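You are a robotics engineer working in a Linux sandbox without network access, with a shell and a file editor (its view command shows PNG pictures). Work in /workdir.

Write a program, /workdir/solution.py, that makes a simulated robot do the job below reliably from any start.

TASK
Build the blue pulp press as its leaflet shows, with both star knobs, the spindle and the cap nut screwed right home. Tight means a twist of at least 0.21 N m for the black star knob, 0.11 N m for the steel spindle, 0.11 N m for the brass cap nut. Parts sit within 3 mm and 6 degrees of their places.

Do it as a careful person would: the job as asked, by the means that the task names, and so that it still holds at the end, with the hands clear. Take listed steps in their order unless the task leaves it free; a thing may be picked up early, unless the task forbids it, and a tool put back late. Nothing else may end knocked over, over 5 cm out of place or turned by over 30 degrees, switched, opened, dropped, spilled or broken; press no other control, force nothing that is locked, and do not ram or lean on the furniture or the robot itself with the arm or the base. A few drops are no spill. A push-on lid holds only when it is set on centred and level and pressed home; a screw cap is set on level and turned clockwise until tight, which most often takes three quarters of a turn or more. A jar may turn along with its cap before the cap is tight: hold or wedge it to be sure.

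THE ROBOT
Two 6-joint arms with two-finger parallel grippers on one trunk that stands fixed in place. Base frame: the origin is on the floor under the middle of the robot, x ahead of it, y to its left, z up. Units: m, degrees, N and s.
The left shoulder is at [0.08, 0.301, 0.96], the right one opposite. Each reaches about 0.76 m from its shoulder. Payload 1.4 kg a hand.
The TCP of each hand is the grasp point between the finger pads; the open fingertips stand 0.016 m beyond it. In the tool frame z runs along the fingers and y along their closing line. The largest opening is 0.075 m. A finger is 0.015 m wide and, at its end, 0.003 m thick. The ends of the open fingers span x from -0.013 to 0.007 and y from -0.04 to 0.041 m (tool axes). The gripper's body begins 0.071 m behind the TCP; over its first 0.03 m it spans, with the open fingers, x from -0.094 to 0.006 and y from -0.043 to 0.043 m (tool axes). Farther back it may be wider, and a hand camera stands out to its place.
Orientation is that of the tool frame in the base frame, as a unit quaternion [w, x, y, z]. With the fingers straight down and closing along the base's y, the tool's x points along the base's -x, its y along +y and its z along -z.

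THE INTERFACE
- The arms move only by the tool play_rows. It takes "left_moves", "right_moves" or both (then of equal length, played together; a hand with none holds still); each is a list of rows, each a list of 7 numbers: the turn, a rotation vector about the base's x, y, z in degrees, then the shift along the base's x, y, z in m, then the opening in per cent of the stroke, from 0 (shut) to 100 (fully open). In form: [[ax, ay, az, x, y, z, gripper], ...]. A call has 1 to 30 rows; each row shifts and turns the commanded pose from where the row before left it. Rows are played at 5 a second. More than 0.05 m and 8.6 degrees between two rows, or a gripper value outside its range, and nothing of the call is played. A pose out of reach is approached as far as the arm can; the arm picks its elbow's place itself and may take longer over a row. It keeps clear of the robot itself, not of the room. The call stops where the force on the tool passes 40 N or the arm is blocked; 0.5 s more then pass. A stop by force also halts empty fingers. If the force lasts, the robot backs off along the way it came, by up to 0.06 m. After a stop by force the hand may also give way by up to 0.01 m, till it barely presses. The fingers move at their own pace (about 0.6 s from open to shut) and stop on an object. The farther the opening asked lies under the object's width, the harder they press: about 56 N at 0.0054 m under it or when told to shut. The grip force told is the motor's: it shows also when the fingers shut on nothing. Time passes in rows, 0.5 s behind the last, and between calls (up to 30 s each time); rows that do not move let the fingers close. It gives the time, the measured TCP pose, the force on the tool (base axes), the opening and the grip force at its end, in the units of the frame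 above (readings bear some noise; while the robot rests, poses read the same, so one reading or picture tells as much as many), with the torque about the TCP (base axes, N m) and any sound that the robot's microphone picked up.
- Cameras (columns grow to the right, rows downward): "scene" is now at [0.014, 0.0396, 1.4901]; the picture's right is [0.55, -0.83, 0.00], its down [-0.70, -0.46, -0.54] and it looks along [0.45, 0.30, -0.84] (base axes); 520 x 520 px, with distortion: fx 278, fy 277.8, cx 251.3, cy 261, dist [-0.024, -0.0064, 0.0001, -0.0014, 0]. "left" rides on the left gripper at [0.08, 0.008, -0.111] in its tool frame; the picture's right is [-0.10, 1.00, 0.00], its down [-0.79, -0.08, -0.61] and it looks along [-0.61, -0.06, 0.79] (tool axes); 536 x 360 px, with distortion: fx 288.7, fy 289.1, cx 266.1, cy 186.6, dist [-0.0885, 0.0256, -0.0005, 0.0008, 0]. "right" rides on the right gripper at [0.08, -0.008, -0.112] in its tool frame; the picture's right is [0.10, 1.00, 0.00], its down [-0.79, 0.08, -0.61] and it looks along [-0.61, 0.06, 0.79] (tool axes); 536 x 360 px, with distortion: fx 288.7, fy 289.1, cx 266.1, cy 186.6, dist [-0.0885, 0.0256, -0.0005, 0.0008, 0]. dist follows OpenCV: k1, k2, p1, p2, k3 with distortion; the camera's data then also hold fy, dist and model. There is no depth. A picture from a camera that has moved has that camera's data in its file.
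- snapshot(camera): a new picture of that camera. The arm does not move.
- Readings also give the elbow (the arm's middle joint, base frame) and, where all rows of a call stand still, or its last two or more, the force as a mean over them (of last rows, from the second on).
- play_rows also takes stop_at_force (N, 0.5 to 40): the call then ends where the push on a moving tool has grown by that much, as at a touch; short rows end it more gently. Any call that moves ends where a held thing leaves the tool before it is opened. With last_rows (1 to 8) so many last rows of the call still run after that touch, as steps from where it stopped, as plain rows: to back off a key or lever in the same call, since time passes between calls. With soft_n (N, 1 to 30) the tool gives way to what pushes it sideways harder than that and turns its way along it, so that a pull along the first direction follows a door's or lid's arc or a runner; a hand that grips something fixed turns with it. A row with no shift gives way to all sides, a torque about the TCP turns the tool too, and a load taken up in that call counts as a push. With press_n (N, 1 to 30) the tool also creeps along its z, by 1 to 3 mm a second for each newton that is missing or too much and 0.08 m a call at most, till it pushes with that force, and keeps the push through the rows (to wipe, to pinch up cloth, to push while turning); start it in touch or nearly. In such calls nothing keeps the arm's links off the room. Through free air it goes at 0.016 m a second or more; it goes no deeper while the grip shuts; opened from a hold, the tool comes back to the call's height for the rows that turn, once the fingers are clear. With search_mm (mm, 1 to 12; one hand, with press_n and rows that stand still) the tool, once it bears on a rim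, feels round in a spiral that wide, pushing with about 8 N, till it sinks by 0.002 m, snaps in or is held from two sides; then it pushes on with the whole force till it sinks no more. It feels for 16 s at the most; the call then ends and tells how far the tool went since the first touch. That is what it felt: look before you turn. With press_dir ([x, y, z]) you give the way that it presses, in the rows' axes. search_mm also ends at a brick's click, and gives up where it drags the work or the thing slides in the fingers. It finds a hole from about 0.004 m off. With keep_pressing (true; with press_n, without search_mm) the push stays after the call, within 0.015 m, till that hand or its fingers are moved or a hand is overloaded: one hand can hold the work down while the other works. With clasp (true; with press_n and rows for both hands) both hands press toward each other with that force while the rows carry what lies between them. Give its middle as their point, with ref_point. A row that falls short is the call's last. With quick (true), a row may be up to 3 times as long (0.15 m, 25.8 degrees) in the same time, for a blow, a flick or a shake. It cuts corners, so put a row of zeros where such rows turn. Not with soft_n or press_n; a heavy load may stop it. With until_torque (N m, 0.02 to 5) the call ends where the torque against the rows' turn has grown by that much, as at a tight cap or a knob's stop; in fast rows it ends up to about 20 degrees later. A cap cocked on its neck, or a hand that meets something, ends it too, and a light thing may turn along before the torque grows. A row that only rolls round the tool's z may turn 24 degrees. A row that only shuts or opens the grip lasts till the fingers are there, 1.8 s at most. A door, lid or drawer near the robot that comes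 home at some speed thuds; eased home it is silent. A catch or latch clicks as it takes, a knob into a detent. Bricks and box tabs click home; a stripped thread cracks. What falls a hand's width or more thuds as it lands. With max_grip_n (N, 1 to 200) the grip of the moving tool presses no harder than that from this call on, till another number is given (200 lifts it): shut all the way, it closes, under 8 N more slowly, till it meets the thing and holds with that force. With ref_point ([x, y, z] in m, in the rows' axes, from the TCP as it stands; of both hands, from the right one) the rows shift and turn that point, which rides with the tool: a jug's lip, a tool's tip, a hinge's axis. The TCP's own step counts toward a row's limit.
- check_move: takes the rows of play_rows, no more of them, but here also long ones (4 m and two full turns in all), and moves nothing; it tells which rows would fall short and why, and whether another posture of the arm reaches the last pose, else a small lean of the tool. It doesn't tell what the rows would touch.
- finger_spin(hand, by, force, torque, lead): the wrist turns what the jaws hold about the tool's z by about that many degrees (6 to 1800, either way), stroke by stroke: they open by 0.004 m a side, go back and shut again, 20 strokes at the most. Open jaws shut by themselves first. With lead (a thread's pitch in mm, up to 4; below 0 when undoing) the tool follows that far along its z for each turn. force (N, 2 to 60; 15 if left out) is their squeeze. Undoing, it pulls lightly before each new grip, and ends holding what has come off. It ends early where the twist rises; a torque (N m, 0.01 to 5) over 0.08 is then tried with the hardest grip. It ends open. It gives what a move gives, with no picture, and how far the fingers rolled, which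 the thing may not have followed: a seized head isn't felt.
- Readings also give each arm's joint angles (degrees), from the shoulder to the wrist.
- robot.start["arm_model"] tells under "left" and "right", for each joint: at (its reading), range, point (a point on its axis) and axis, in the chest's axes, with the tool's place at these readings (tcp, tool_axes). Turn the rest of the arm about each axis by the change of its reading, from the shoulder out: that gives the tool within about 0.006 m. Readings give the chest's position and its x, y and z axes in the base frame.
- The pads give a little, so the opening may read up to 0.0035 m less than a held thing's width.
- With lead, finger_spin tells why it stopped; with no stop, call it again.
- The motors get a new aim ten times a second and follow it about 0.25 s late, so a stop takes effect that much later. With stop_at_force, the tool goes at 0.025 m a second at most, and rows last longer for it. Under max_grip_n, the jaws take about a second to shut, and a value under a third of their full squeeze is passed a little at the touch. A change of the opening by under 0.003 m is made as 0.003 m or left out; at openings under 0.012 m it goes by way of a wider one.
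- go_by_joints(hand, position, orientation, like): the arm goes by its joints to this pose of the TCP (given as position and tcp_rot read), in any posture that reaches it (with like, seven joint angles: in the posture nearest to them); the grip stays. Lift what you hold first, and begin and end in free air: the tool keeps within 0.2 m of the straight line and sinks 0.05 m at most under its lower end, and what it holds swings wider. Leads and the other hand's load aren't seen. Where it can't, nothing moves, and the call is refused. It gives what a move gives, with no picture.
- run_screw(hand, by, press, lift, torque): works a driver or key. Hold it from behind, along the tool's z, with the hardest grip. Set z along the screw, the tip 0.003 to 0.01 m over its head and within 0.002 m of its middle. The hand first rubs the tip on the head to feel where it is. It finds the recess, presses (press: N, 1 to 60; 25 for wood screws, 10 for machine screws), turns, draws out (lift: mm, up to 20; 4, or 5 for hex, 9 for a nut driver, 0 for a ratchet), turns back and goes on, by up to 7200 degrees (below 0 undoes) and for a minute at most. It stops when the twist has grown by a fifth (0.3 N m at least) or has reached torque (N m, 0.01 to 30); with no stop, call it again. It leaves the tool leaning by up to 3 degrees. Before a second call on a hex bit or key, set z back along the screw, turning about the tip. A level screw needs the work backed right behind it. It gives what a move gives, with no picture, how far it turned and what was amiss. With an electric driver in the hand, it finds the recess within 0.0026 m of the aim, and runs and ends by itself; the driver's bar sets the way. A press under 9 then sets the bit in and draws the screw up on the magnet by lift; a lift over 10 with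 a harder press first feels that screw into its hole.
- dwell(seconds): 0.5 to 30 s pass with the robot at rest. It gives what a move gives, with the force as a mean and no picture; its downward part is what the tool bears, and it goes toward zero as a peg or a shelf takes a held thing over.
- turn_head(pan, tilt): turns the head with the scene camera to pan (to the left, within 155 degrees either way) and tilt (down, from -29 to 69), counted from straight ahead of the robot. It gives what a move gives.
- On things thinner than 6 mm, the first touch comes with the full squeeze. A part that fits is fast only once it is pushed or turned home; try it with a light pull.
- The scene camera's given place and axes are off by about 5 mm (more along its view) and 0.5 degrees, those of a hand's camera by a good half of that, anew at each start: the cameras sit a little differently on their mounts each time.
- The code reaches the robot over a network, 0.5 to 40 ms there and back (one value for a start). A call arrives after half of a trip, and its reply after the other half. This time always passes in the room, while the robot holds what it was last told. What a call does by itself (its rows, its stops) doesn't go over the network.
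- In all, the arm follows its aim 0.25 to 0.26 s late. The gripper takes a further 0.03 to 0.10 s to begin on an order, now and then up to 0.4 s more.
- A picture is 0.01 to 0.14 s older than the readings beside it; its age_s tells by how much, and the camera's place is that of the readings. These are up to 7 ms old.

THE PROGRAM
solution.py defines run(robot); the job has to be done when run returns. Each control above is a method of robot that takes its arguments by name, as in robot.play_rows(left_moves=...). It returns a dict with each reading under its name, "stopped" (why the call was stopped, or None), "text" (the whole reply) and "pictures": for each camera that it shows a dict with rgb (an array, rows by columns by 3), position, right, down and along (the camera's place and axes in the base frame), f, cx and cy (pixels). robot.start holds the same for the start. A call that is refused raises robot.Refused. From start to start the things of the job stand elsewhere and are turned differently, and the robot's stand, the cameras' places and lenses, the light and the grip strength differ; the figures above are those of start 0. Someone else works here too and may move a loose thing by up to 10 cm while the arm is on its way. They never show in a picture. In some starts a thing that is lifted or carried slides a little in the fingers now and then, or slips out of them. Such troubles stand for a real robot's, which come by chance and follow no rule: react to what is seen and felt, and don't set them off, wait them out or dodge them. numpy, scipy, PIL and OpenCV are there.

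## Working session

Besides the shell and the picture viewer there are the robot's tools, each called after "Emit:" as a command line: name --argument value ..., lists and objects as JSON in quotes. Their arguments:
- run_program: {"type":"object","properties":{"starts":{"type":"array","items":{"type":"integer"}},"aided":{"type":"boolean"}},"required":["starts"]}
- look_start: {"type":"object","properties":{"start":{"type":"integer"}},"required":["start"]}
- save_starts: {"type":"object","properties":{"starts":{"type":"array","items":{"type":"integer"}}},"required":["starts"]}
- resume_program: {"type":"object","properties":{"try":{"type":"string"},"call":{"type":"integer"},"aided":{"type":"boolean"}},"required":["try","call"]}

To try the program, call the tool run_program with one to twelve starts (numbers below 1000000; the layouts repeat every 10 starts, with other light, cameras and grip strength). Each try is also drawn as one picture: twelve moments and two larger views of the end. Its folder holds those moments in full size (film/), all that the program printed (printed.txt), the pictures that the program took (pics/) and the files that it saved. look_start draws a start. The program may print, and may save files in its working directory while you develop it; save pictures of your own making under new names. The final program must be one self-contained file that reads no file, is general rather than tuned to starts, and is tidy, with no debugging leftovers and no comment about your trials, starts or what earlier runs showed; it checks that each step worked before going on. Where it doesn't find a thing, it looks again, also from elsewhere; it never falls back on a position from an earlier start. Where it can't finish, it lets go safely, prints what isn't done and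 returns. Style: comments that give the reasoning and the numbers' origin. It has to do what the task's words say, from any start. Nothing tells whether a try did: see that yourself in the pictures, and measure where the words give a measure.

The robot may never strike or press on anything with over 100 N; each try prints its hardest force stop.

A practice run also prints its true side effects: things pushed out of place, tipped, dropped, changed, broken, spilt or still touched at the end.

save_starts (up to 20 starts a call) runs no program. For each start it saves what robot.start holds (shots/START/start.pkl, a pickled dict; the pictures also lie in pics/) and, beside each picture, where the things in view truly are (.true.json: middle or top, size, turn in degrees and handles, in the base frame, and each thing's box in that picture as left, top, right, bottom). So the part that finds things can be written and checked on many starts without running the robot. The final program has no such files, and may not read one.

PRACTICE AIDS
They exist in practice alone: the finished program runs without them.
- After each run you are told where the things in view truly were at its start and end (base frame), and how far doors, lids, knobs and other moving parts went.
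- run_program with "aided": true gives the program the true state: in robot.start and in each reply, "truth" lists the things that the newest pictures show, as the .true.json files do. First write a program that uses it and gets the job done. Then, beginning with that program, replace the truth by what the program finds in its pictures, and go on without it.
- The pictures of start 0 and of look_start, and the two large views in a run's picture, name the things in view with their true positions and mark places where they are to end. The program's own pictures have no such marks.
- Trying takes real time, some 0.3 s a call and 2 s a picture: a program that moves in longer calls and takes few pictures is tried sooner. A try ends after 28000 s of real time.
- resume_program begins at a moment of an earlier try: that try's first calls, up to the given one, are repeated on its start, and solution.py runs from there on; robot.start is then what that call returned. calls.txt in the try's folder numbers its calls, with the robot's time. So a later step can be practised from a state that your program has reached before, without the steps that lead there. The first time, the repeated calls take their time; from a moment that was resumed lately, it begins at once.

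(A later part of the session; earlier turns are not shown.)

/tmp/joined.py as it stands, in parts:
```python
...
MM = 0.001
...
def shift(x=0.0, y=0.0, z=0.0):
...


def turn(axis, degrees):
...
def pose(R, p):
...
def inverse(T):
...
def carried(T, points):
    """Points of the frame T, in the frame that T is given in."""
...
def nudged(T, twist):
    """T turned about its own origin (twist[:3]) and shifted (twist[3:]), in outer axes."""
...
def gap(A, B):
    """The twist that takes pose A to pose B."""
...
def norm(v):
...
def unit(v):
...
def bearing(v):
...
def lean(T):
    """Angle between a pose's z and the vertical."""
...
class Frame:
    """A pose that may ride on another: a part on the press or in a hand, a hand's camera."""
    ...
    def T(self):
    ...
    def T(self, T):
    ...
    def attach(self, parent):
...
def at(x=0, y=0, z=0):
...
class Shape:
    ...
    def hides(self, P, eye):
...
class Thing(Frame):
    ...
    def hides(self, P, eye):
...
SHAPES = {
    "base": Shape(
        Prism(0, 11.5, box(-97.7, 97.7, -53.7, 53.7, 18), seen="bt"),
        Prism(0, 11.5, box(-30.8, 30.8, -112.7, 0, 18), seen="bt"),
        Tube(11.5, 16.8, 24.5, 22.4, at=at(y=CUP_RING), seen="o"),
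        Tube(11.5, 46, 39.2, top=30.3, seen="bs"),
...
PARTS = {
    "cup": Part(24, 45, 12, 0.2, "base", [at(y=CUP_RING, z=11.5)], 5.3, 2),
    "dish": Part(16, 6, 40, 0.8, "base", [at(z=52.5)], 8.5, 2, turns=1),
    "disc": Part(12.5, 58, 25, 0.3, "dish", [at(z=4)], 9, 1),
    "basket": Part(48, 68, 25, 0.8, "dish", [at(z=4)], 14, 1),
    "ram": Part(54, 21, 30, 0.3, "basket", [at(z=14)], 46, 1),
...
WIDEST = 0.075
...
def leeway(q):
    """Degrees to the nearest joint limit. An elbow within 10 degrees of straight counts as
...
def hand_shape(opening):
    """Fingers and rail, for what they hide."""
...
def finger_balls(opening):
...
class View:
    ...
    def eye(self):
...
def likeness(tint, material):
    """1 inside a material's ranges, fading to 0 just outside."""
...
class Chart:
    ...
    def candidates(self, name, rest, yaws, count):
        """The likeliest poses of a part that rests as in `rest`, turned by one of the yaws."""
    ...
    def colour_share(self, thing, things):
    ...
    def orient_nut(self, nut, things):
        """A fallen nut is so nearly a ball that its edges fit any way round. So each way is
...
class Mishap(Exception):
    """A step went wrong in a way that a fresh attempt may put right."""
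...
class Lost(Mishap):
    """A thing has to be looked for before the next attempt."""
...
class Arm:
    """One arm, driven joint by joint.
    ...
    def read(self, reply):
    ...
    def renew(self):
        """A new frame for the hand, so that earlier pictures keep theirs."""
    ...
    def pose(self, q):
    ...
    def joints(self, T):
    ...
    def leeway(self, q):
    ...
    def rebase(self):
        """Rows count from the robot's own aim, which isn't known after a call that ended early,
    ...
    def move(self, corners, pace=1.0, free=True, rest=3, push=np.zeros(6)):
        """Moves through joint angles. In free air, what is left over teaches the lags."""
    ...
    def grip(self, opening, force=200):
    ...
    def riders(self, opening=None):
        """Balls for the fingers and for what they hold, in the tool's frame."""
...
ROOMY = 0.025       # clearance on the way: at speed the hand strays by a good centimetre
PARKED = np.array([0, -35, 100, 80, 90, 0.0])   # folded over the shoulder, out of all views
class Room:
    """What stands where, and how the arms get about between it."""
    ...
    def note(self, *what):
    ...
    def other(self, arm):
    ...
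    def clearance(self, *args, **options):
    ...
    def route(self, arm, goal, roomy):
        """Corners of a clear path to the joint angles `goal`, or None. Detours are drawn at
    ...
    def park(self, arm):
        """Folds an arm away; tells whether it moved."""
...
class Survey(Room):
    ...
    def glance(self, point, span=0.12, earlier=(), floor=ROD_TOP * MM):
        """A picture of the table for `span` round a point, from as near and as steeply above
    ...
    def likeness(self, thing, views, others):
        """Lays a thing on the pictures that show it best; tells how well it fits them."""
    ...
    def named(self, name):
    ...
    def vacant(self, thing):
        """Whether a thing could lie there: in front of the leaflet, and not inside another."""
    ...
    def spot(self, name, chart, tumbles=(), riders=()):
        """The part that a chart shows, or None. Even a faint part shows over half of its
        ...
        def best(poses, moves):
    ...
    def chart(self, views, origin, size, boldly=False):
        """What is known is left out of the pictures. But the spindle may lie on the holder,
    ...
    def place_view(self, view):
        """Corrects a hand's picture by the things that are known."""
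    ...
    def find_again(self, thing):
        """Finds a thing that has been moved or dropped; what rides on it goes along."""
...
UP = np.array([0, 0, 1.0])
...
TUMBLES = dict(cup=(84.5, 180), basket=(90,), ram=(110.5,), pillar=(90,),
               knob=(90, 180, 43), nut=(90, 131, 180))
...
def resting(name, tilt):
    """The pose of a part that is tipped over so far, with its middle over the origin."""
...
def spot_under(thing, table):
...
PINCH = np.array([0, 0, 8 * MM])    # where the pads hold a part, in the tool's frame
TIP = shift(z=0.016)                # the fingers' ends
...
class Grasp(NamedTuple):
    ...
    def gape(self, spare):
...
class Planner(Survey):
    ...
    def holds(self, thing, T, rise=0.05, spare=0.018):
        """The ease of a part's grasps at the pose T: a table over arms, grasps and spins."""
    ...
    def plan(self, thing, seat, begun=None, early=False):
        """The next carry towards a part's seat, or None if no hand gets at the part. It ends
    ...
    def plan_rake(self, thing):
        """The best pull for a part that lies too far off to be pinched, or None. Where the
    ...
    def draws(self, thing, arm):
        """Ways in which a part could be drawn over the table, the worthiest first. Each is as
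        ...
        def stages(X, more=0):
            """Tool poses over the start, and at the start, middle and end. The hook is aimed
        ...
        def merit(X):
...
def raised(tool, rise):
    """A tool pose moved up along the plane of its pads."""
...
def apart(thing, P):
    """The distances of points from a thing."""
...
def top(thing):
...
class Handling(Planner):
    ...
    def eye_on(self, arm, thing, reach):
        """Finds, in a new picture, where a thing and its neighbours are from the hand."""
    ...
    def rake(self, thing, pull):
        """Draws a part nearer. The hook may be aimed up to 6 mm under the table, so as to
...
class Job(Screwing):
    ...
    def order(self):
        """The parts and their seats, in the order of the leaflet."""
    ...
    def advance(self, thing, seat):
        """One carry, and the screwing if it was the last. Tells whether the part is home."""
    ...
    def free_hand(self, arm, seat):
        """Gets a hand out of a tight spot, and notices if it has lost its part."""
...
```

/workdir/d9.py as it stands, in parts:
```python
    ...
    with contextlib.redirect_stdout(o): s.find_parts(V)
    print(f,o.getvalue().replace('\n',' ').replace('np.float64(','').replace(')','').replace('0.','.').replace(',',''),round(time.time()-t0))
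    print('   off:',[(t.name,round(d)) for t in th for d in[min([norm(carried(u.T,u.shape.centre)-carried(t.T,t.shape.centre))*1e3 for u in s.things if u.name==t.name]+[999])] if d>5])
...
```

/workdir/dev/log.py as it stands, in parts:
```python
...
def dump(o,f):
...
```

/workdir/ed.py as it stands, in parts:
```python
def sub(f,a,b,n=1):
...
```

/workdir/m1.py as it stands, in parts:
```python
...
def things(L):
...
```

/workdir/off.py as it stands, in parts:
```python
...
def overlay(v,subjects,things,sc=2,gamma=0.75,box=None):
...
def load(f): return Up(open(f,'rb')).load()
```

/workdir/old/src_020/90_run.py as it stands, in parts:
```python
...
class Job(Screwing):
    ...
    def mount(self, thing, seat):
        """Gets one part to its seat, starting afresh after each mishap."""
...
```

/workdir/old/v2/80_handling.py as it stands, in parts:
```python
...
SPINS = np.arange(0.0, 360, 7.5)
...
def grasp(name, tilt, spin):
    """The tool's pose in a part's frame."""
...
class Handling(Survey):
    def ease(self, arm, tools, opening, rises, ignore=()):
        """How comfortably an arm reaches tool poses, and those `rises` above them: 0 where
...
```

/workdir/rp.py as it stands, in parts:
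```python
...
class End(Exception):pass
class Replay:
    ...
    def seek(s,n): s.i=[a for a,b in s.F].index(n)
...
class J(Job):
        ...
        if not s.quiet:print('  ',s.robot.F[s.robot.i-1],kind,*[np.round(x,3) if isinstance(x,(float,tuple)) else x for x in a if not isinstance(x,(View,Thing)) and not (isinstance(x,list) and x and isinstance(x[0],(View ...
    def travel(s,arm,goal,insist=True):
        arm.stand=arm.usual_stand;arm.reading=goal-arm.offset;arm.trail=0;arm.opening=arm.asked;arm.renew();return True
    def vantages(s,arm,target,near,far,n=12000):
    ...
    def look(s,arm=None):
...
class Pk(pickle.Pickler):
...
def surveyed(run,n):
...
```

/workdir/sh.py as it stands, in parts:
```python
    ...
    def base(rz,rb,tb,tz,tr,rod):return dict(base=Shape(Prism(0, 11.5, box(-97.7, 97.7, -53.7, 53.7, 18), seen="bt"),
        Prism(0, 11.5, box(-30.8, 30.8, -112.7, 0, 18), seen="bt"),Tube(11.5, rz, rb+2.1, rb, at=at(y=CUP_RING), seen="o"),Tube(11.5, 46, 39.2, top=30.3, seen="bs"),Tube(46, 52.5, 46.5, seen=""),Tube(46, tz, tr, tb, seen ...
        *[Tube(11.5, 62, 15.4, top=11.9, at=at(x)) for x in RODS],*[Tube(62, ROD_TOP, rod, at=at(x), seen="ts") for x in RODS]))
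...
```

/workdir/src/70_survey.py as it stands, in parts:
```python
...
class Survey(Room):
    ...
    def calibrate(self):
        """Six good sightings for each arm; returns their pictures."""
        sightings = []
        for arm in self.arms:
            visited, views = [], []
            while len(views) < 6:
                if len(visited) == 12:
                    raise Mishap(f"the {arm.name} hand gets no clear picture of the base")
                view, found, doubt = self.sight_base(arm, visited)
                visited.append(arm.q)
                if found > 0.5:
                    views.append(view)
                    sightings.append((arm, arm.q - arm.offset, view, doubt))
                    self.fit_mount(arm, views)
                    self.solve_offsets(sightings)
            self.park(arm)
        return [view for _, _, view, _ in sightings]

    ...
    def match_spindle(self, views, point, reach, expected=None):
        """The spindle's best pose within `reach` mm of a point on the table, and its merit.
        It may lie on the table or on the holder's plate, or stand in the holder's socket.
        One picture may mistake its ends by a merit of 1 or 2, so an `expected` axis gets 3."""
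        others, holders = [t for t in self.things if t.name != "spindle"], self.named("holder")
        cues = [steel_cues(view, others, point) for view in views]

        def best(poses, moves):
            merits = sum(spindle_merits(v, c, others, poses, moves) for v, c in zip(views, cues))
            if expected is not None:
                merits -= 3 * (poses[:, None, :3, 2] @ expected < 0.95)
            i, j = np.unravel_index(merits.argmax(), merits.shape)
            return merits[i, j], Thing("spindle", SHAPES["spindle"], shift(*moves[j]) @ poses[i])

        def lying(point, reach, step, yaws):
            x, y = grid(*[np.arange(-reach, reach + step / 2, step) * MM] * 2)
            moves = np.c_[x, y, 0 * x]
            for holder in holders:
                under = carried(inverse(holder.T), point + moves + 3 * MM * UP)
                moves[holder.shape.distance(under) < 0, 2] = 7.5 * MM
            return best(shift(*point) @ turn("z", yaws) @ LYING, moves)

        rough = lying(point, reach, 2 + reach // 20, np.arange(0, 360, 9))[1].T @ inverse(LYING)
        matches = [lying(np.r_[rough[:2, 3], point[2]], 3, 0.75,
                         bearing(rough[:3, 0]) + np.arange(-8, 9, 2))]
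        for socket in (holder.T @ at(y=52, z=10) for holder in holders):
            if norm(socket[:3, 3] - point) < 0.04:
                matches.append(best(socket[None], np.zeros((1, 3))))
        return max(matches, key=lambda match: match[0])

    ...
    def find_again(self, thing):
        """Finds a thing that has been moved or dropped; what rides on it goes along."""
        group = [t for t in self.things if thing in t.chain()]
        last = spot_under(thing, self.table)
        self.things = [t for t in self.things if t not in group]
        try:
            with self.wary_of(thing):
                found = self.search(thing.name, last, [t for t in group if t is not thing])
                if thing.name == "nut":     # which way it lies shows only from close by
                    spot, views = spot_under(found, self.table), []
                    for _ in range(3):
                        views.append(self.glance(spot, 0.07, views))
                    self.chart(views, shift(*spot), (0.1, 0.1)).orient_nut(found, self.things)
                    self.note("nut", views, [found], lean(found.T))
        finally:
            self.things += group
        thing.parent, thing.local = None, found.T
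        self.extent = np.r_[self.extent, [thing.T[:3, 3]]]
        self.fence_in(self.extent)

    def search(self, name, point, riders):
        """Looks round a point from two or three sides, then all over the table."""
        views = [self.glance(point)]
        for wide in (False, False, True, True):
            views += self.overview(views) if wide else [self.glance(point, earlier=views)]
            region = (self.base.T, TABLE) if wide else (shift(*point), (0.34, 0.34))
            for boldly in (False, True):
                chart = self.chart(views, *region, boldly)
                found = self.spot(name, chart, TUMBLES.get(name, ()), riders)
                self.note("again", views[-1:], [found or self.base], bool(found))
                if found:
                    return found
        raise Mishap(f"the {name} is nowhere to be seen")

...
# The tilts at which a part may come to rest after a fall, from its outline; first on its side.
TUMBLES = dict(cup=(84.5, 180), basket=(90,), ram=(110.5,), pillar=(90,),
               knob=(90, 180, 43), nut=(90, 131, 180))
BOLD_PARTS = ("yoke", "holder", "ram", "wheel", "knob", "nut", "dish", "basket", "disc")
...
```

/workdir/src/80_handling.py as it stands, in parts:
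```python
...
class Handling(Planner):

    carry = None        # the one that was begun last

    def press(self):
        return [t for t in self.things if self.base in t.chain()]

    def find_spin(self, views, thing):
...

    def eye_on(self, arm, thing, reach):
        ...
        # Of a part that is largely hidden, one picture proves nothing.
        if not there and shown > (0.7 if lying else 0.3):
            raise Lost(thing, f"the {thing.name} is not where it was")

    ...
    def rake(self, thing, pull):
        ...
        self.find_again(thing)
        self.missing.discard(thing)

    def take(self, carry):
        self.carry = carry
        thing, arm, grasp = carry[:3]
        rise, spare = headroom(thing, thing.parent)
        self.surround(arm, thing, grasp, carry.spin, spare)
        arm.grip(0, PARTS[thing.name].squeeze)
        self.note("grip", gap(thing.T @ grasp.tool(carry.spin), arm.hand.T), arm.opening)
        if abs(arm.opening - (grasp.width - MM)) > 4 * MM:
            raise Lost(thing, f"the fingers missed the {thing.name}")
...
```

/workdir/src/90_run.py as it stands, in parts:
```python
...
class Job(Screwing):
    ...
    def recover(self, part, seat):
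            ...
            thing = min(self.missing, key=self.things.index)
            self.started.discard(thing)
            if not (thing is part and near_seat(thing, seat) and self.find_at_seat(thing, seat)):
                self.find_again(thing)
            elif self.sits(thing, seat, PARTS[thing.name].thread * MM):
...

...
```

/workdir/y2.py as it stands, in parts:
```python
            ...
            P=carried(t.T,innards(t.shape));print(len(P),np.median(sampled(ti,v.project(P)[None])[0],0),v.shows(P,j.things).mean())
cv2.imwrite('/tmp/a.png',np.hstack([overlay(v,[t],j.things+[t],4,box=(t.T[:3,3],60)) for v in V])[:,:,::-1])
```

```bash
cd /workdir && cat > y6.py <<'E'
from rp import *
j=surveyed('030',155);R=j.robot
steps=list(j.order())
for t,seat in steps[:5]: t.attach(j.base);t.T=seat.T
p,seat=steps[5];print(p.T[:3,3],seat.T[:3,3])
a=j.arms[1];R.seek(469);l=j.arms[0];l.reading=PARKED-l.offset;l.renew()
j.things.remove(p);V=[j.place_view(j.look(a)) for _ in range(2)];j.quiet=True
f=j.spot('pillar',j.chart(V,shift(.63,-.06,j.table),(.34,.34)),(90,));j.things.append(p);p.T=f.T;print(spot_under(p,j.table),p.T[:3,2]);j.quiet=False
Pk(open('/tmp/j155.pkl','wb')).dump(j)
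for k in range(4):
    j.setbacks=k+1;c=j.plan(p,seat);a=c.arm;grasp=c.grasp
    tool=lambda r:raised(p.T@grasp.tool(c.spin),r)
    a.asked=grasp.gape(.018);clear=max(top(p)-carried(tool(0),PINCH)[2]+.018,.02);rises=np.arange(clear+.03,.019,-.01)
    Q=a.joints(np.array([tool(r) for r in rises]));print(lean(tool(0)),rises,a.leeway(Q),j.clearance(a,Q,finger_balls(a.asked),[p])*1e3,'wide',j.clearance(a,Q,finger_balls(.075))*1e3)
    for op in (.075,a.asked):
        a.opening=op;r=[j.route(a,Q[0],x) for x in (ROOMY,ROOMY/2)];print(op,[x and len(x) for x in r])
E
python3 y6.py
```

```text
[ 0.63 -0.06  0.73] [0.51 0.05 0.8 ]
[ 0.64 -0.1   0.73] [ 0.53 -0.85  0.  ]
   (474, 'right') staging 0.0 0.118 0.872
   (474, 'right') plan pillar 0.089 1 270 292.5 270.0 False
157.49999999999997 [0.05 0.04 0.03 0.02] [17.36 17.45 17.55 17.64] [3.54 7.64 9.95 6.71] wide [3.54 7.64 9.95 6.71]
0.075 [4, 3]
0.038 [2, 3]
   (474, 'right') staging 0.0 0.115 0.882
   (474, 'right') plan pillar 0.079 1 270 292.5 270.0 False
157.49999999999997 [0.05 0.04 0.03 0.02] [17.36 17.45 17.55 17.64] [3.54 7.64 9.95 6.71] wide [3.54 7.64 9.95 6.71]
0.075 [3, 3]
0.038 [4, 3]
   (474, 'right') staging 0.0 0.1 0.896
   (474, 'right') plan pillar 0.072 1 270 292.5 270.0 False
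157.49999999999997 [0.05 0.04 0.03 0.02] [17.36 17.45 17.55 17.64] [3.54 7.64 9.95 6.71] wide [3.54 7.64 9.95 6.71]
0.075 [4, 3]
0.038 [3, 3]
   (474, 'right') staging 0.0 0.082 0.904
   (474, 'right') plan pillar 0.048 1 275 292.5 270.0 False
156.97933855591052 [0.05 0.04 0.03 0.02] [15.6  15.71 15.82 15.92] [ 1.4   5.4   9.44 13.51] wide [ 1.4   5.4   9.44 13.51]
0.075 [3, 4]
0.038 [3, 2]
```

```bash
cd /workdir && tail -16 runs/030_start155/calls.txt | tr '\n' ';'; cat > y7.py <<'E'
from rp import *
import collections
j=load('/tmp/j155.pkl');j.quiet=True;j.robot=Replay('030',155)
p=[t for t in j.named('pillar') if lean(t.T)>40][0];seat=Frame(PARTS['pillar'].seats[1],j.base);T0=p.T
for k in range(14):
    p.T=nudged(T0,np.r_[0,0,j.dice.normal(0,2),j.dice.normal(0,.002,2),0]);j.setbacks=k%4+1;c=j.plan(p,seat)
    if c is None:print('none');continue
    a=c.arm;grasp=c.grasp
    tool=lambda r:raised(p.T@grasp.tool(c.spin),r)
    a.asked=grasp.gape(.018);clear=max(top(p)-carried(tool(0),PINCH)[2]+.018,.02);rises=np.arange(clear+.03,.019,-.01)
    Q=a.joints(np.array([tool(r) for r in rises]));room=j.clearance(a,Q,finger_balls(a.asked),[p])*1e3
    margin=np.minimum(np.minimum(a.leeway(Q),room/2),3);h=np.minimum.accumulate(margin[::-1])[::-1].round().argmax()
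    a.opening=.075;r=[j.route(a,Q[h],x) for x in (ROOMY,ROOMY/2)];print(a.name,grasp.worth,round(lean(tool(0))),c.spin,room,h,j.clearance(a,Q[h][None],a.riders())*1e3,[x and len(x) for x in r])
E
python3 y7.py
```

```text
417 661.0 s snapshot;418 663.3 s play_rows;419 664.0 s go_by_joints;420 665.4 s play_rows;421 666.3 s play_rows;422 669.0 s play_rows;423 670.0 s go_by_joints;424 672.9 s play_rows;425 673.0 s snapshot;426 674.3 s go_by_joints;427 676.5 s play_rows;428 679.6 s play_rows;429 681.9 s play_rows;430 681.9 s snapshot;431 712.6 s go_by_joints;432 716.4 s play_rows;right 0.4 157 292.5 [4.   8.09 9.64 6.41] 1 [8.09] [None, 4]
right 0.4 157 292.5 [4.17 8.25 9.78 6.58] 1 [8.25] [3, 5]
right 0.4 155 292.5 [ 0.55  3.59  6.97 10.56] 2 [6.97] [3, 3]
right 0.4 157 292.5 [ 1.85  5.9   9.99 10.92] 1 [5.9] [5, 3]
right 0.4 157 292.5 [ 3.85  7.99 12.13  9.26] 1 [7.99] [4, 4]
right 0.4 157 292.5 [ 5.18  8.67 12.34 16.12] 0 [5.18] [4, 3]
right 0.4 157 292.5 [ 1.73  5.84  9.96 14.08] 1 [5.84] [3, 4]
right 0.4 157 292.5 [5.42 9.46 9.23 6.06] 0 [5.05] [4, 3]
right 0.4 155 292.5 [ 0.12  3.64  7.36 11.2 ] 2 [7.36] [3, 3]
right 0.4 157 292.5 [ 1.97  6.11 10.25 14.39] 1 [6.11] [None, 3]
right 0.4 157 292.5 [ 5.22  9.36 13.11 10.22] 0 [5.22] [3, 3]
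right 0.4 155 292.5 [ 3.7   6.15  9.04 12.23] 1 [6.15] [3, 3]
right 0.4 157 292.5 [4.16 8.22 9.31 6.06] 1 [7.81] [3, 2]
right 0.4 157 292.5 [4.72 8.8  9.92 6.77] 1 [8.61] [None, 3]
```

```bash
cd /workdir && sed -i "s/;T0=p.T/;T0=p.T@at(z=80)@turn('y',180)/; s/range(14)/range(4)/" y7.py && python3 - <<'E'
s=open('/workdir/y7.py').read()
s=s.replace("    if c is None:print('none');continue\n","""    if c is None:
        t0=time.time();u=j.plan_rake(p);print('none',bool(u),u and bool(u.hoe),time.time()-t0)
        if u and not u.hoe:
            a=u.arm;a.opening=0;clear=top(p)-j.table+.016;q=a.joints(shift(*p.T[:3,3]+clear*UP)@u.start@inverse(TIP));print(a.leeway(q),j.clearance(a,q[None],a.riders()),[x and len(x) for x in [j.route(a,q,x) for x in (ROOMY,ROOMY/2)]])
        continue
""")
open('/workdir/y7.py','w').write(s)
E
python3 y7.py; sed -n 405,418p runs/030_start155/calls.txt | tr '\n' ';'
```

```text
none True False 2.791860818862915
24.280442760068357 [0.03] [2, 2]
none True False 3.0820751190185547
28.81655126371469 [0.03] [3, 2]
none True False 3.014028310775757
27.719049915205233 [0.03] [3, 2]
none True False 2.929299831390381
27.886134538183175 [0.03] [2, 2]
405 645.8 s snapshot;406 648.1 s play_rows;407 648.1 s snapshot;408 649.1 s play_rows;409 651.8 s play_rows;410 652.9 s play_rows;411 654.0 s play_rows;412 655.1 s play_rows;413 656.2 s play_rows;414 657.0 s play_rows;415 658.5 s play_rows;416 661.0 s play_rows;417 661.0 s snapshot;418 663.3 s play_rows;
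```

```bash
cd /workdir && cat > y8.py <<'E'
from rp import *
j=load('/tmp/j155.pkl');j.robot=R=Replay('030',155);a=j.arms[1]
p=[t for t in j.named('pillar') if lean(t.T)>40][0];j.things.remove(p)
R.seek(469);V=[j.place_view(j.look(a)) for _ in range(2)]
f=j.spot('pillar',j.chart(V,shift(.63,-.06,j.table),(.34,.34)),(90,))
j.floor=2*p.shape.radius-ROOMY/2;a.opening=.075
def travel(arm,goal,insist=True):
    print(arm.pose(goal)[:3,3],[x and len(x) for x in [j.route(arm,goal,x) for x in (ROOMY,ROOMY/2)]]);raise End()
j.travel=travel;j.vantages=lambda *a:Room.vantages(j,*a);j.park=lambda a:0
for pt in ([.633,-.063],[.61,-.06],[.58,-.06]):
  for e in ((),(),V):
    try:j.glance(np.r_[pt,j.table],earlier=e)
    except End:pass
E
python3 y8.py | sed 's/np.float64//g'
```

```text
   (474, 'right') spot pillar [(0, (0.11459288549291063)), (0, (0.19282459468878355)), (0, (0.20622030172238934)), (0, (0.08565324639307698)), (90, (0.5141877583820568)), (90, (0.3435212419644108)), (90, (0.21668889389293325)), (90, (0.4808314399997405))]
[ 0.55 -0.17  0.88] [2, 2]
[ 0.6  -0.1   0.86] [3, 2]
[ 0.63 -0.19  0.85] [2, 2]
[ 0.61 -0.16  0.87] [2, 2]
[ 0.6  -0.18  0.86] [3, 2]
[ 0.51 -0.19  0.87] [2, 2]
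[ 0.56 -0.17  0.86] [3, 2]
[ 0.55 -0.13  0.91] [2, 1]
[ 0.51 -0.18  0.87] [2, 2]
```

```bash
cd /workdir && cat > y8.py <<'E'
from rp import *
import traceback
j=load('/tmp/j155.pkl');j.robot=R=Replay('030',155);a=j.arms[1];j.quiet=True
p=[t for t in j.named('pillar') if lean(t.T)>40][0];j.things.remove(p)
R.seek(469);V=[j.place_view(j.look(a)) for _ in range(2)]
ch=j.chart(V,shift(.63,-.06,j.table),(.34,.34));C=[]
for T in ch.candidates('pillar',resting('pillar',90),range(0,360,6),12):
    t=Thing('pillar',SHAPES['pillar'],T)
    if j.vacant(t) and len(C)<4: m=j.likeness(t,V,j.things);C.append(t);print(round(m,2),ch.colour_share(t,j.things).round(2),(spot_under(t,0)*1e3).round(),round(bearing(t.T[:3,2])))
cv2.imwrite('/tmp/a.png',np.hstack([overlay(v,C,j.things+C,2,box=(spot_under(C[0],j.table),120)) for v in V])[:,:,::-1])
j.things.append(p);a.opening=.075;seat=Frame(PARTS['pillar'].seats[1],j.base)
def stop(*a,**k):raise End()
Arm.move=Arm.rebase=Arm.play=stop;J.travel=Room.travel
for t in (C[0],C[3]):
  for F in (np.eye(4),at(z=80)@turn('y',180)):
    p.T=t.T@F;j.setbacks=2
    try:j.advance(p,seat)
    except (End,Mishap) as e:print(repr(e),[f.name for f in traceback.extract_tb(e.__traceback__)][1:])
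E
python3 y8.py | sed 's/np.float64//g'
```

```text
0.55 0.96 [641. -99.   0.] -58
0.38 0.94 [627. -78.   0.] 122
0.26 0.99 [651. -77.   0.] -56
0.52 0.98 [ 660. -115.    0.] -56
End() ['advance', 'take', 'surround', 'travel', 'stop']
End() ['advance', 'rake', 'grip', 'stop']
End() ['advance', 'take', 'surround', 'travel', 'stop']
End() ['advance', 'take', 'surround', 'travel', 'stop']
```

View /tmp/a.png

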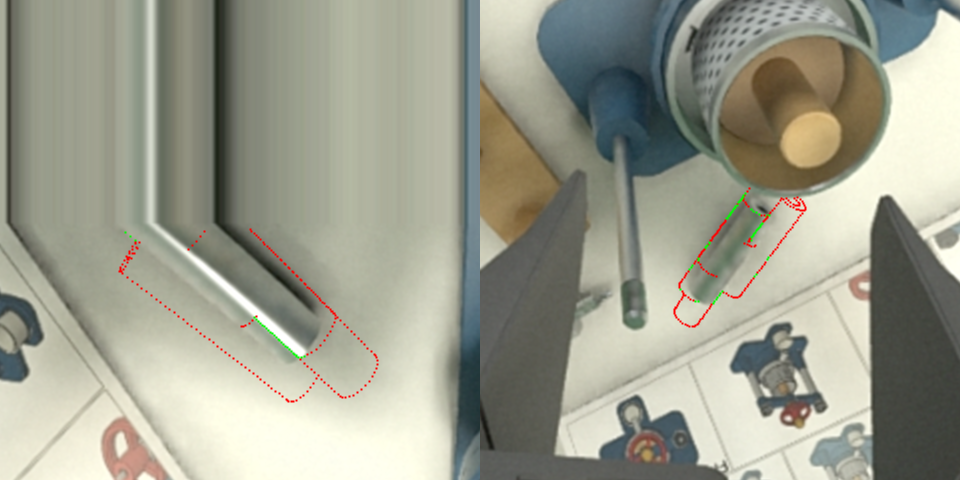

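```bash
cd /workdir && cat >> y4.py <<'E'
j.things=[j.base]
print('wide at start',[(o,(j.clearance(a,a.q[None],finger_balls(o))*1e3).round()) for o in (.016,.04,.075)])
print((j.clearance(a,Q,finger_balls(.075))*1e3).round().astype(int))
E
python3 y4.py | tail -2
```

```text
wide at start [(0.016, array([9.])), (0.04, array([9.])), (0.075, array([5.]))]
[  5  -5 -12  -8  -9 -10  -4  -3   6  17  25  25  25  25  25  25  25  25  25  25  25  25  25  25]
```

```bash
cd /workdir && cat ed.py
cat > /tmp/e1.py <<'E'
from ed import sub
sub('60','''        riders, ends = arm.riders(), np.array([arm.q, goal])
''','''        ends = np.array([arm.q, goal])
''')
sub('60','def route(self, arm, goal, roomy):','def route(self, arm, goal, riders, roomy):')
sub('60','''        """Goes to the joint angles `goal`, the slower the less room there is. Tells whether
        there was a way."""
        arm.stand = arm.usual_stand
        arm.renew()
        corners = arm.leeway(goal) > 0 and self.route(arm, goal, ROOMY)
        if not corners and insist and self.park(self.other(arm)):
            corners = self.route(arm, goal, ROOMY)
        if not corners and (insist or goal is PARKED):
            corners = arm.leeway(goal) > -2 and self.route(arm, goal, ROOMY / 2)
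        if not corners and insist:
            raise Mishap(f"no clear way for the {arm.name} arm")
        if corners and arm.asked and not arm.held:
            arm.rebase()
        for corner in corners or ():
            Q = np.linspace(arm.q, corner, 13)[1:]
            pace = np.clip(self.clearance(arm, Q, arm.riders()) / ROOMY,
                           0.3, 0.7 if arm.held else 1)
            last = corner is corners[-1] and goal is not PARKED
            arm.move(Q, pace, free=last, rest=3 * last)
        return bool(corners)
''','''        """Goes to the joint angles `goal`, the slower the less room there is. Tells whether
        there was a way. Fingers that are to have a new `gape` close first but open last, since
        they may start from between the rods."""
        arm.stand = arm.usual_stand
        arm.renew()
        narrow = arm.opening if gape is None else min(gape, arm.opening)
        riders = arm.riders(narrow)
        corners = arm.leeway(goal) > 0 and self.route(arm, goal, riders, ROOMY)
        if not corners and insist and self.park(self.other(arm)):
            corners = self.route(arm, goal, riders, ROOMY)
        if not corners and (insist or goal is PARKED):
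            corners = arm.leeway(goal) > -2 and self.route(arm, goal, riders, ROOMY / 2)
        if not corners and insist:
            raise Mishap(f"no clear way for the {arm.name} arm")
        if not corners:
            return False
        if narrow < arm.opening:
            arm.grip(gape)
        if arm.asked and not arm.held:
            arm.rebase()
        for corner in corners:
            Q = np.linspace(arm.q, corner, 13)[1:]
            pace = np.clip(self.clearance(arm, Q, riders) / ROOMY, 0.3, 0.7 if arm.held else 1)
            last = corner is corners[-1] and goal is not PARKED
            arm.move(Q, pace, free=last, rest=3 * last)
        if gape not in (None, arm.asked):
            arm.grip(gape)
        return True
''')
sub('60','def travel(self, arm, goal, insist=True):','def travel(self, arm, goal, gape=None, insist=True):')
sub('60','''        Q = Q[self.clearance(arm, Q, arm.riders()) >= ROOMY - MM][:400]''','''        Q = Q[self.clearance(arm, Q, finger_balls(WIDEST)) >= ROOMY - MM][:400]''')
sub('60','''        shown[shown] = ~hand_shape(arm.opening).hides(carried(arm.mount, C[shown]),
                                                      arm.mount[:3, 3])
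''','''        shown[shown] = ~hand_shape(WIDEST).hides(carried(arm.mount, C[shown]), arm.mount[:3, 3])
''')
sub('60','''        """Random clear joint angles from which the hand's camera faces a point, with the
        cameras' poses. The point lies above the fingertips in the picture, or between them."""''','''        """Random clear joint angles from which the open hand's camera faces a point, with the
        cameras' poses. The point lies above the fingertips in the picture, or between them."""''')
sub('60','''    def share_in_view(''','''    def take_post(self, arm, Q):
        """Goes with open fingers to the first of the joint angles Q that there is a way to."""
        return any(self.travel(arm, q, WIDEST, insist=False) for q in Q)

    def share_in_view(''')
# survey
sub('70','''        arm.asked, self.floor = WIDEST, min(self.floor, floor)
''','''        self.floor = min(self.floor, floor)
''')
sub('70','''        self.travel(arm, Q[best[np.argmax(merit)]])
''','''        Q = Q[best[np.argsort(merit)[::-1]]]
        if not self.take_post(arm, Q[:4]):
            self.park(arm)
            self.travel(arm, Q[0], WIDEST)
''')
sub('70','''        self.travel(arm, Q[merit.argmax()])
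''','''        self.travel(arm, Q[merit.argmax()], WIDEST)
''')
sub('70','''        """Whether a thing could lie there: in front of the leaflet, and not inside another."""
        behind = any(carried(inverse(t.T), thing.T[:3, 3])[1] > 0.02 for t in self.named("leaflet"))
''','''        """Whether a thing could lie there: not behind the leaflet's foot, nor inside another."""
        places = [carried(inverse(t.T), spot_under(thing, 0)) for t in self.named("leaflet")]
        behind = any(abs(x) < 0.213 and y > 0.02 for x, y, _ in places)
''')
sub('80','''        watcher.asked = WIDEST
''','')
sub('80','''        for k in best[np.argsort(merit)[::-1][:3]]:
            if self.travel(watcher, Q[k], insist=False):
                return [arm, watcher]
        return [arm]
''','''        posted = self.take_post(watcher, Q[best[np.argsort(merit)[::-1][:3]]])
        return [arm, watcher] if posted else [arm]
''')
sub('80','finger_balls(arm.asked), [thing]) / MM','finger_balls(gape), [thing]) / MM')
sub('80','''        planned = thing.T

        def tool(rise):''','''        planned, gape = thing.T, grasp.gape(spare)

        def tool(rise):''')
sub('80','''        arm.asked = grasp.gape(spare)
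''','')
sub('80','self.travel(arm, hovers[highest])','self.travel(arm, hovers[highest], gape)')
sub('80','''raise Mishap(f"the {thing.name} won't go in")''','''raise Lost(self.base, f"the {thing.name} won't go in")      # the press may have moved''')
E
PYTHONPATH=. python3 /tmp/e1.py; grep -n "asked" src/*.py
```

```text
def sub(f,a,b,n=1):
    import glob
    f=glob.glob('/workdir/src/'+f+'*')[0] if f[0].isdigit() else '/workdir/'+f
    s=open(f).read();assert s.count(a)==n,(f,a,s.count(a));open(f,'w').write(s.replace(a,b))
src/50_arm.py:40:        self.aim, self.asked = self.reading, WIDEST
src/50_arm.py:94:        grip, rows = 100 * self.asked / WIDEST, []
src/50_arm.py:226:        self.asked = min(opening, WIDEST)
src/60_room.py:156:        if arm.asked and not arm.held:
src/60_room.py:163:        if gape not in (None, arm.asked):
src/90_run.py:113:        if not arm.held and arm.asked == 0:
src/90_run.py:168:        if arm.asked == 0:
```

```bash
cd /workdir && python3 - <<'E'
from ed import sub
sub('60','if narrow < arm.opening:','if narrow < arm.opening - MM:')
sub('rp.py','def travel(s,arm,goal,insist=True):\n        arm.stand=arm.usual_stand;','def travel(s,arm,goal,gape=None,insist=True):\n        arm.asked=arm.asked if gape is None else gape;arm.stand=arm.usual_stand;')
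E
cat > y9.py <<'E'
from rp import *
j=surveyed('030',156);R=j.robot;a=j.arms[1]
for t,seat in list(j.order())[:10]: t.attach(j.base);t.T=seat.T
sp=j.named('spindle')[0];R.seek(1042);j.find_again(sp);print(spot_under(sp,0)*1e3,sp.T[:3,2]);T=sp.T
ims=[]
L=j.look
def look(arm):
    v=L(arm);ims.append(v);return v
j.look=look
for n0 in (1058,1083,1108,1133):
    sp.T=T;R.seek(n0);a.stand=a.usual_stand;a.opening=.047
    for reach in (6,2):
        try:j.eye_on(a,sp,reach)
        except Lost as e:print(e)
E
python3 y9.py | sed 's/np.float64//g' | grep -v "glints\| again"
```

```text
   (1055, 'right') spindle 31.283
[657.46 -57.46   0.  ] [0.12 0.99 0.  ]
   (1058, 'right') lying 8.267 0.925 [-0. -0.  0. -0.  0.  0.]
   (1060, 'right') lying 4.652 1.0 [  0.    -0.   169.     0.02   0.09   0.  ]
the spindle is not where it was
   (1083, 'right') lying 7.944 0.825 [-0. -0.  0. -0.  0.  0.]
   (1085, 'right') lying 5.335 1.0 [  0.    -0.   171.     0.02   0.09   0.  ]
the spindle is not where it was
   (1108, 'right') lying 7.455 0.8 [-0. -0. -2. -0.  0.  0.]
   (1110, 'right') lying 4.708 1.0 [ -0.    -0.   171.     0.02   0.09   0.  ]
the spindle is not where it was
   (1133, 'right') lying 8.282 0.838 [-0. -0.  0. -0.  0.  0.]
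   (1135, 'right') lying 5.266 1.0 [  0.    -0.   169.     0.02   0.09   0.  ]
the spindle is not where it was
```

```bash
cd /workdir && cat > /tmp/e2.py <<'E'
from ed import sub
sub('70','''        One picture may mistake its ends by a merit of 1 or 2, so an `expected` axis gets 3."""''',
'''        One picture may mistake its ends by a merit of 1 or 2, so an `expected` axis gets 3,
        and more where the picture looks along it."""''')
sub('70','''                merits -= 3 * (poses[:, None, :3, 2] @ expected < 0.95)
''','''                across = norm(np.cross(expected, unit(point - views[0].eye)))
                merits -= 3 / (across ** 2 + 0.01) * (poses[:, None, :3, 2] @ expected < 0.95)
''')
# close look at whatever may have tumbled
sub('70','''                if thing.name == "nut":     # which way it lies shows only from close by
                    spot, views = spot_under(found, self.table), []
                    for _ in range(3):
                        views.append(self.glance(spot, 0.07, views))
                    self.chart(views, shift(*spot), (0.1, 0.1)).orient_nut(found, self.things)
                    self.note("nut", views, [found], lean(found.T))
''','''                if thing.name == "nut" or (thing.name in TUMBLES and lean(found.T) > 30):
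                    found = self.inspect(found)
''')
sub('70','''    def search(self, name, point, riders):''','''    def inspect(self, thing):
        """Just how a fallen part lies shows only from close by."""
        spot, views = spot_under(thing, self.table), []
        for _ in range(3):
            views.append(self.glance(spot, max(thing.shape.radius, 0.07), views))
        chart = self.chart(views, shift(*spot), (0.06 + 2 * thing.shape.radius,) * 2)
        if thing.name == "nut":
            chart.orient_nut(thing, self.things)
        else:
            thing = self.spot(thing.name, chart, TUMBLES[thing.name]) or thing
        self.note("inspect", views, [thing], lean(thing.T))
        return thing

    def search(self, name, point, riders):''')
sub('70','''pillar=(90,),
               knob=(90, 180, 43)''','''pillar=(90,), yoke=(90,),
               knob=(90, 180, 43)''')
sub('80','''    carry = None        # the one that was begun last
''','''    carry = None        # the one that was begun last
    vouched = None      # a thing that was missed, and then found where it was thought to be
''')
sub('80','''        if not there and shown > (0.7 if lying else 0.3):''','''        if not there and shown > (0.7 if lying else 0.3) and thing is not self.vouched:''')
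sub('90','''        for arm in self.arms:
            self.free_hand(arm, seat)
''','''        self.vouched = None
        for arm in self.arms:
            self.free_hand(arm, seat)
''')
sub('90','''            self.started.discard(thing)
''','''            self.started.discard(thing)
            believed = thing.T
''')
sub('90','''            self.missing.discard(thing)

''','''            self.missing.discard(thing)
            if norm(gap(believed, thing.T)[3:]) < 0.01:
                self.vouched = thing
        if self.setbacks % 3 == 0 and not part.parent and self.holds(part, part.T).max() < 0.5:
            # Three setbacks with a part that is hard to get at: it had better lie elsewhere.
            pull = self.plan_rake(part)
            if pull:
                self.rake(part, pull)

''')
E
PYTHONPATH=. python3 /tmp/e2.py; python3 y9.py | sed 's/np.float64//g' | grep -v "glints\| again" | head -5; grep -n "TUMBLES" src/*.py | cut -c1-150
```

```text
   (1055, 'right') spindle 31.283
[657.46 -57.46   0.  ] [0.12 0.99 0.  ]
   (1058, 'right') lying 8.267 0.925 [-0. -0.  0. -0.  0.  0.]
   (1060, 'right') lying 4.268 1.0 [-0.   -0.   -2.   -0.   -0.01  0.  ]
   (1083, 'right') lying 7.944 0.825 [-0. -0.  0. -0.  0.  0.]
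src/45_search.py:178:                                in ways_to_rest("nut", TUMBLES["nut"]) for yaw in yaws[::2]]
src/70_survey.py:335:                if thing.name == "nut" or (thing.name in TUMBLES and lean(found.T) > 30):
src/70_survey.py:352:            thing = self.spot(thing.name, chart, TUMBLES[thing.name]) or thing
src/70_survey.py:364:                found = self.spot(name, chart, TUMBLES.get(name, ()), riders)
src/70_survey.py:419:TUMBLES = dict(cup=(84.5, 180), basket=(90,), ram=(110.5,), pillar=(90,), yoke=(90,),
src/75_planning.py:33:    if name in TUMBLES:
src/75_planning.py:118:        if lean(thing.T) > 30 and thing.name in TUMBLES:
src/75_planning.py:119:            rests.append(resting(thing.name, TUMBLES[thing.name][0]))
src/90_run.py:130:                if arm.held.name in TUMBLES:
```

```bash
cd /workdir && cat > /tmp/e3.py <<'E'
from ed import sub
sub('75','    if name in TUMBLES:\n','    if name in TUMBLES and name != "yoke":\n')
sub('75','''        for (worth, draw), hoe, side in itertools.product(self.draws(thing, arm), hoes, (-1, 1)):
''','''        for (worth, *draw), hoe, side in itertools.product(self.draws(thing, arm), hoes, (-1, 1)):
''')
sub('75','self.pull(thing, arm, hoe, draw, side)','self.pull(thing, arm, hoe, side, *draw)')
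sub('75','''        others = [t for t in self.things if t is not thing]
        for aside in range(-60, 61, 20):
            ways = -np.outer(np.arange(0.02, 0.091, 0.01), turn("z", heading + aside)[:3, 0])
            free = [all(apart(t, skin + way).min() > 0 for t in others) for way in ways]
            ways = ways[np.cumprod(free) > 0][2:]
''','''        others, back = [t for t in self.things if t is not thing], self.base.T[:3, 1]
        free = lambda way: all(apart(t, skin + way).min() > 0 for t in others)
        if thing.name == "yoke" and lean(thing.T) > 45 and free(-0.03 * thing.T[:3, 2]):
            # No pinch rights it from its side, but a push above its bore tips it on its feet.
            found.append((1, -0.04 * thing.T[:3, 2] * [1, 1, 0], 26))
        for aside in range(-60, 61, 20):
            ways = -np.outer(np.arange(0.02, 0.091, 0.01), turn("z", heading + aside)[:3, 0])
            on_table = (spot_under(thing, 0) + ways) @ back > (self.bench @ back).min()
            ways = ways[np.cumprod(on_table & [free(way) for way in ways]) > 0][2:]
''')
sub('75','''    def pull(self, thing, arm, hoe, draw, side):
        """The best pull along `draw` and the worst of its margins: 0 where it just works, and 1
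        with ease. The hand is rolled to one `side`, so that its body stays off the table."""
''','''    def pull(self, thing, arm, hoe, side, draw, level=0):
        """The best pull along `draw`, `level` mm over the table, and the worst of its margins:
        0 where it just works, and 1 with ease. The hand is rolled to one `side`, so that its
        body stays off the table."""
''')
sub('75','''            `up` mm over the table, which stops it if that is less than 0."""''','''            `up` mm over the level; if that is under the table, the table stops it."""''')
sub('75','np.maximum(up + more, 0) * MM - lowest','np.maximum(level + up + more, 0) * MM - lowest')
sub('75','T[0, :, 2, 3] += top(thing) - self.table + 0.012','T[0, :, 2, 3] += top(thing) - self.table - level * MM + 0.012')
sub('75','''            # The push goes through the part's middle, and so low that nothing topples.
''','''            # The push goes through the part's middle, and low: higher up, things topple.
''')
sub('75','(19 - touch[:, 2]) / 5]','(level + 19 - touch[:, 2]) / 5]')
sub('75','''        path = shift(*-thing.T[:3, 3]) @ at(z=2 * min(X[0, 5], 0)) @ stages(X[:1])[1::2, 0]
''','''        path = shift(*-thing.T[:3, 3]) @ at(z=2 * min(level + X[0, 5], 0)) @ stages(X[:1])[1::2, 0]
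''')
sub('75','''        period = len(SPINS) // part.turns if part.turns else 1
''','''        period = len(SPINS) // part.turns if part.turns else 1
        if thing.name == "pillar" and lean(thing.T) > 45 and not begun:    # its ends are alike
            thing.T = max(thing.T, thing.T @ at(z=80) @ turn("y", 180),
                          key=lambda T: self.holds(thing, T).max())
''')
sub('80','''        clear = top(thing) - self.table + 0.016
        tool = lambda hook, rise=0: shift(*thing.T[:3, 3] + rise * UP) @ hook @ shift(*-tip)
''','''        clear = top(thing) + 0.016 - max(thing.T[2, 3] + start[2, 3] - 0.02, self.table)
        tool = lambda hook, rise=0: shift(*thing.T[:3, 3] + rise * UP) @ hook @ shift(*-tip)
''')
E
PYTHONPATH=. python3 /tmp/e3.py; grep -n -A36 "def rake" src/80_handling.py | sed -n 10,26p
```

```text
121-            arm.grip(0)
122-            arm.play([], 3)
123-        tip = carried(hoe.thing.local, FOOT) if hoe else TIP[:3, 3]
124-        clear = top(thing) + 0.016 - max(thing.T[2, 3] + start[2, 3] - 0.02, self.table)
125-        tool = lambda hook, rise=0: shift(*thing.T[:3, 3] + rise * UP) @ hook @ shift(*-tip)
126-        self.travel(arm, arm.joints(tool(start, clear)))
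127-        for reach in (6, 2):
128-            self.eye_on(arm, thing, reach)
129-            if arm.leeway(arm.joints(np.array([tool(start), tool(start, clear)]))).min() < 0:
130-                raise Mishap(f"the {thing.name} lies farther off than it seemed")
131-            arm.trim(tool(start, clear), FAIR, tip, 5)
132-        arm.move(arm.line(tool(start, 0.014)), 0.2)
133-        arm.trim(tool(start, 0.014), FAIR, tip, 4)
134-        arm.sink(carried(arm.hand.T, tip)[2] - carried(tool(start), tip)[2], tip)
135-        self.note("hooked", gap(arm.hand.T @ shift(*tip), tool(start) @ shift(*tip)))
136-        twist = gap(start, end)
137-        stroke = nudged(start, np.outer(np.linspace(0.1, 1, 10), twist))
```

```bash
cd /workdir && python3 - <<'E'
from ed import sub
sub('80','clear = top(thing) + 0.016 - max(thing.T[2, 3] + start[2, 3] - 0.02, self.table)','clear = top(thing) - self.table + 0.016')
sub('75','T[0, :, 2, 3] += top(thing) - self.table - level * MM + 0.012','T[0, :, 2, 3] += top(thing) - self.table + 0.012')
E
cat > y10.py <<'E'
from rp import *
j=surveyed('030',151);R=j.robot;a=j.arms[1]
for t,seat in list(j.order())[:7]: t.attach(j.base);t.T=seat.T
y=j.named('yoke')[0];j.things.remove(y)
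R.seek(534);V=[]
for k in range(3):
    V.append(j.place_view(j.look(a)))
    if k:
        f=j.spot('yoke',j.chart(V,shift(.38,-.19,j.table),(.34,.34)),(90,));print(f and ((spot_under(f,0)*1e3).round(),f.T[:3,2]))
y.T=f.T;j.things.append(y);l=j.arms[0];l.reading=PARKED-l.offset;l.renew()
print(j.plan(y,Frame(PARTS['yoke'].seats[0],j.base)));t0=time.time();p=j.plan_rake(y);print(time.time()-t0,(p.start[:3,3]+y.T[:3,3]-spot_under(y,j.table))*1e3,gap(p.start,p.end)*[1,1,1,1e3,1e3,1e3],lean(p.start))
E
python3 y10.py | sed 's/np.float64//g' | cut -c1-330
```

```text
   (538, 'right') spot yoke [(0, (0.32262769066843594)), (0, (0.22403491883361087)), (0, (0.13470528819389566)), (0, (0.04139153970046055)), (90, (0.6543776077455541)), (90, (0.32828617936665744)), (90, (0.2731388073790402)), (90, (0.20210096287687568))]
(array([ 367., -194.,    0.]), array([-0.96, -0.28,  0.  ]))
   (542, 'right') spot yoke [(0, (0.3247629490525573)), (0, (0.20704236447859548)), (0, (0.17154689449855245)), (0, (0.11642471822664986)), (90, (0.6436811078980887)), (90, (0.30931226450579286)), (90, (0.33155669187610554)), (90, (0.20096932980732635))]
(array([ 367., -194.,    0.]), array([-0.96, -0.28,  0.  ]))
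None
   (542, 'right') rake False 1.0 [38.0, 11.0, -0.0] [5.0, 26.0, -86.0, 22.0, -7.0, -2.0]
2.559854030609131 [-23.02   0.41  25.08] [ 2.47 -8.45  0.   38.4  11.22  0.36] 154.030725984579
```

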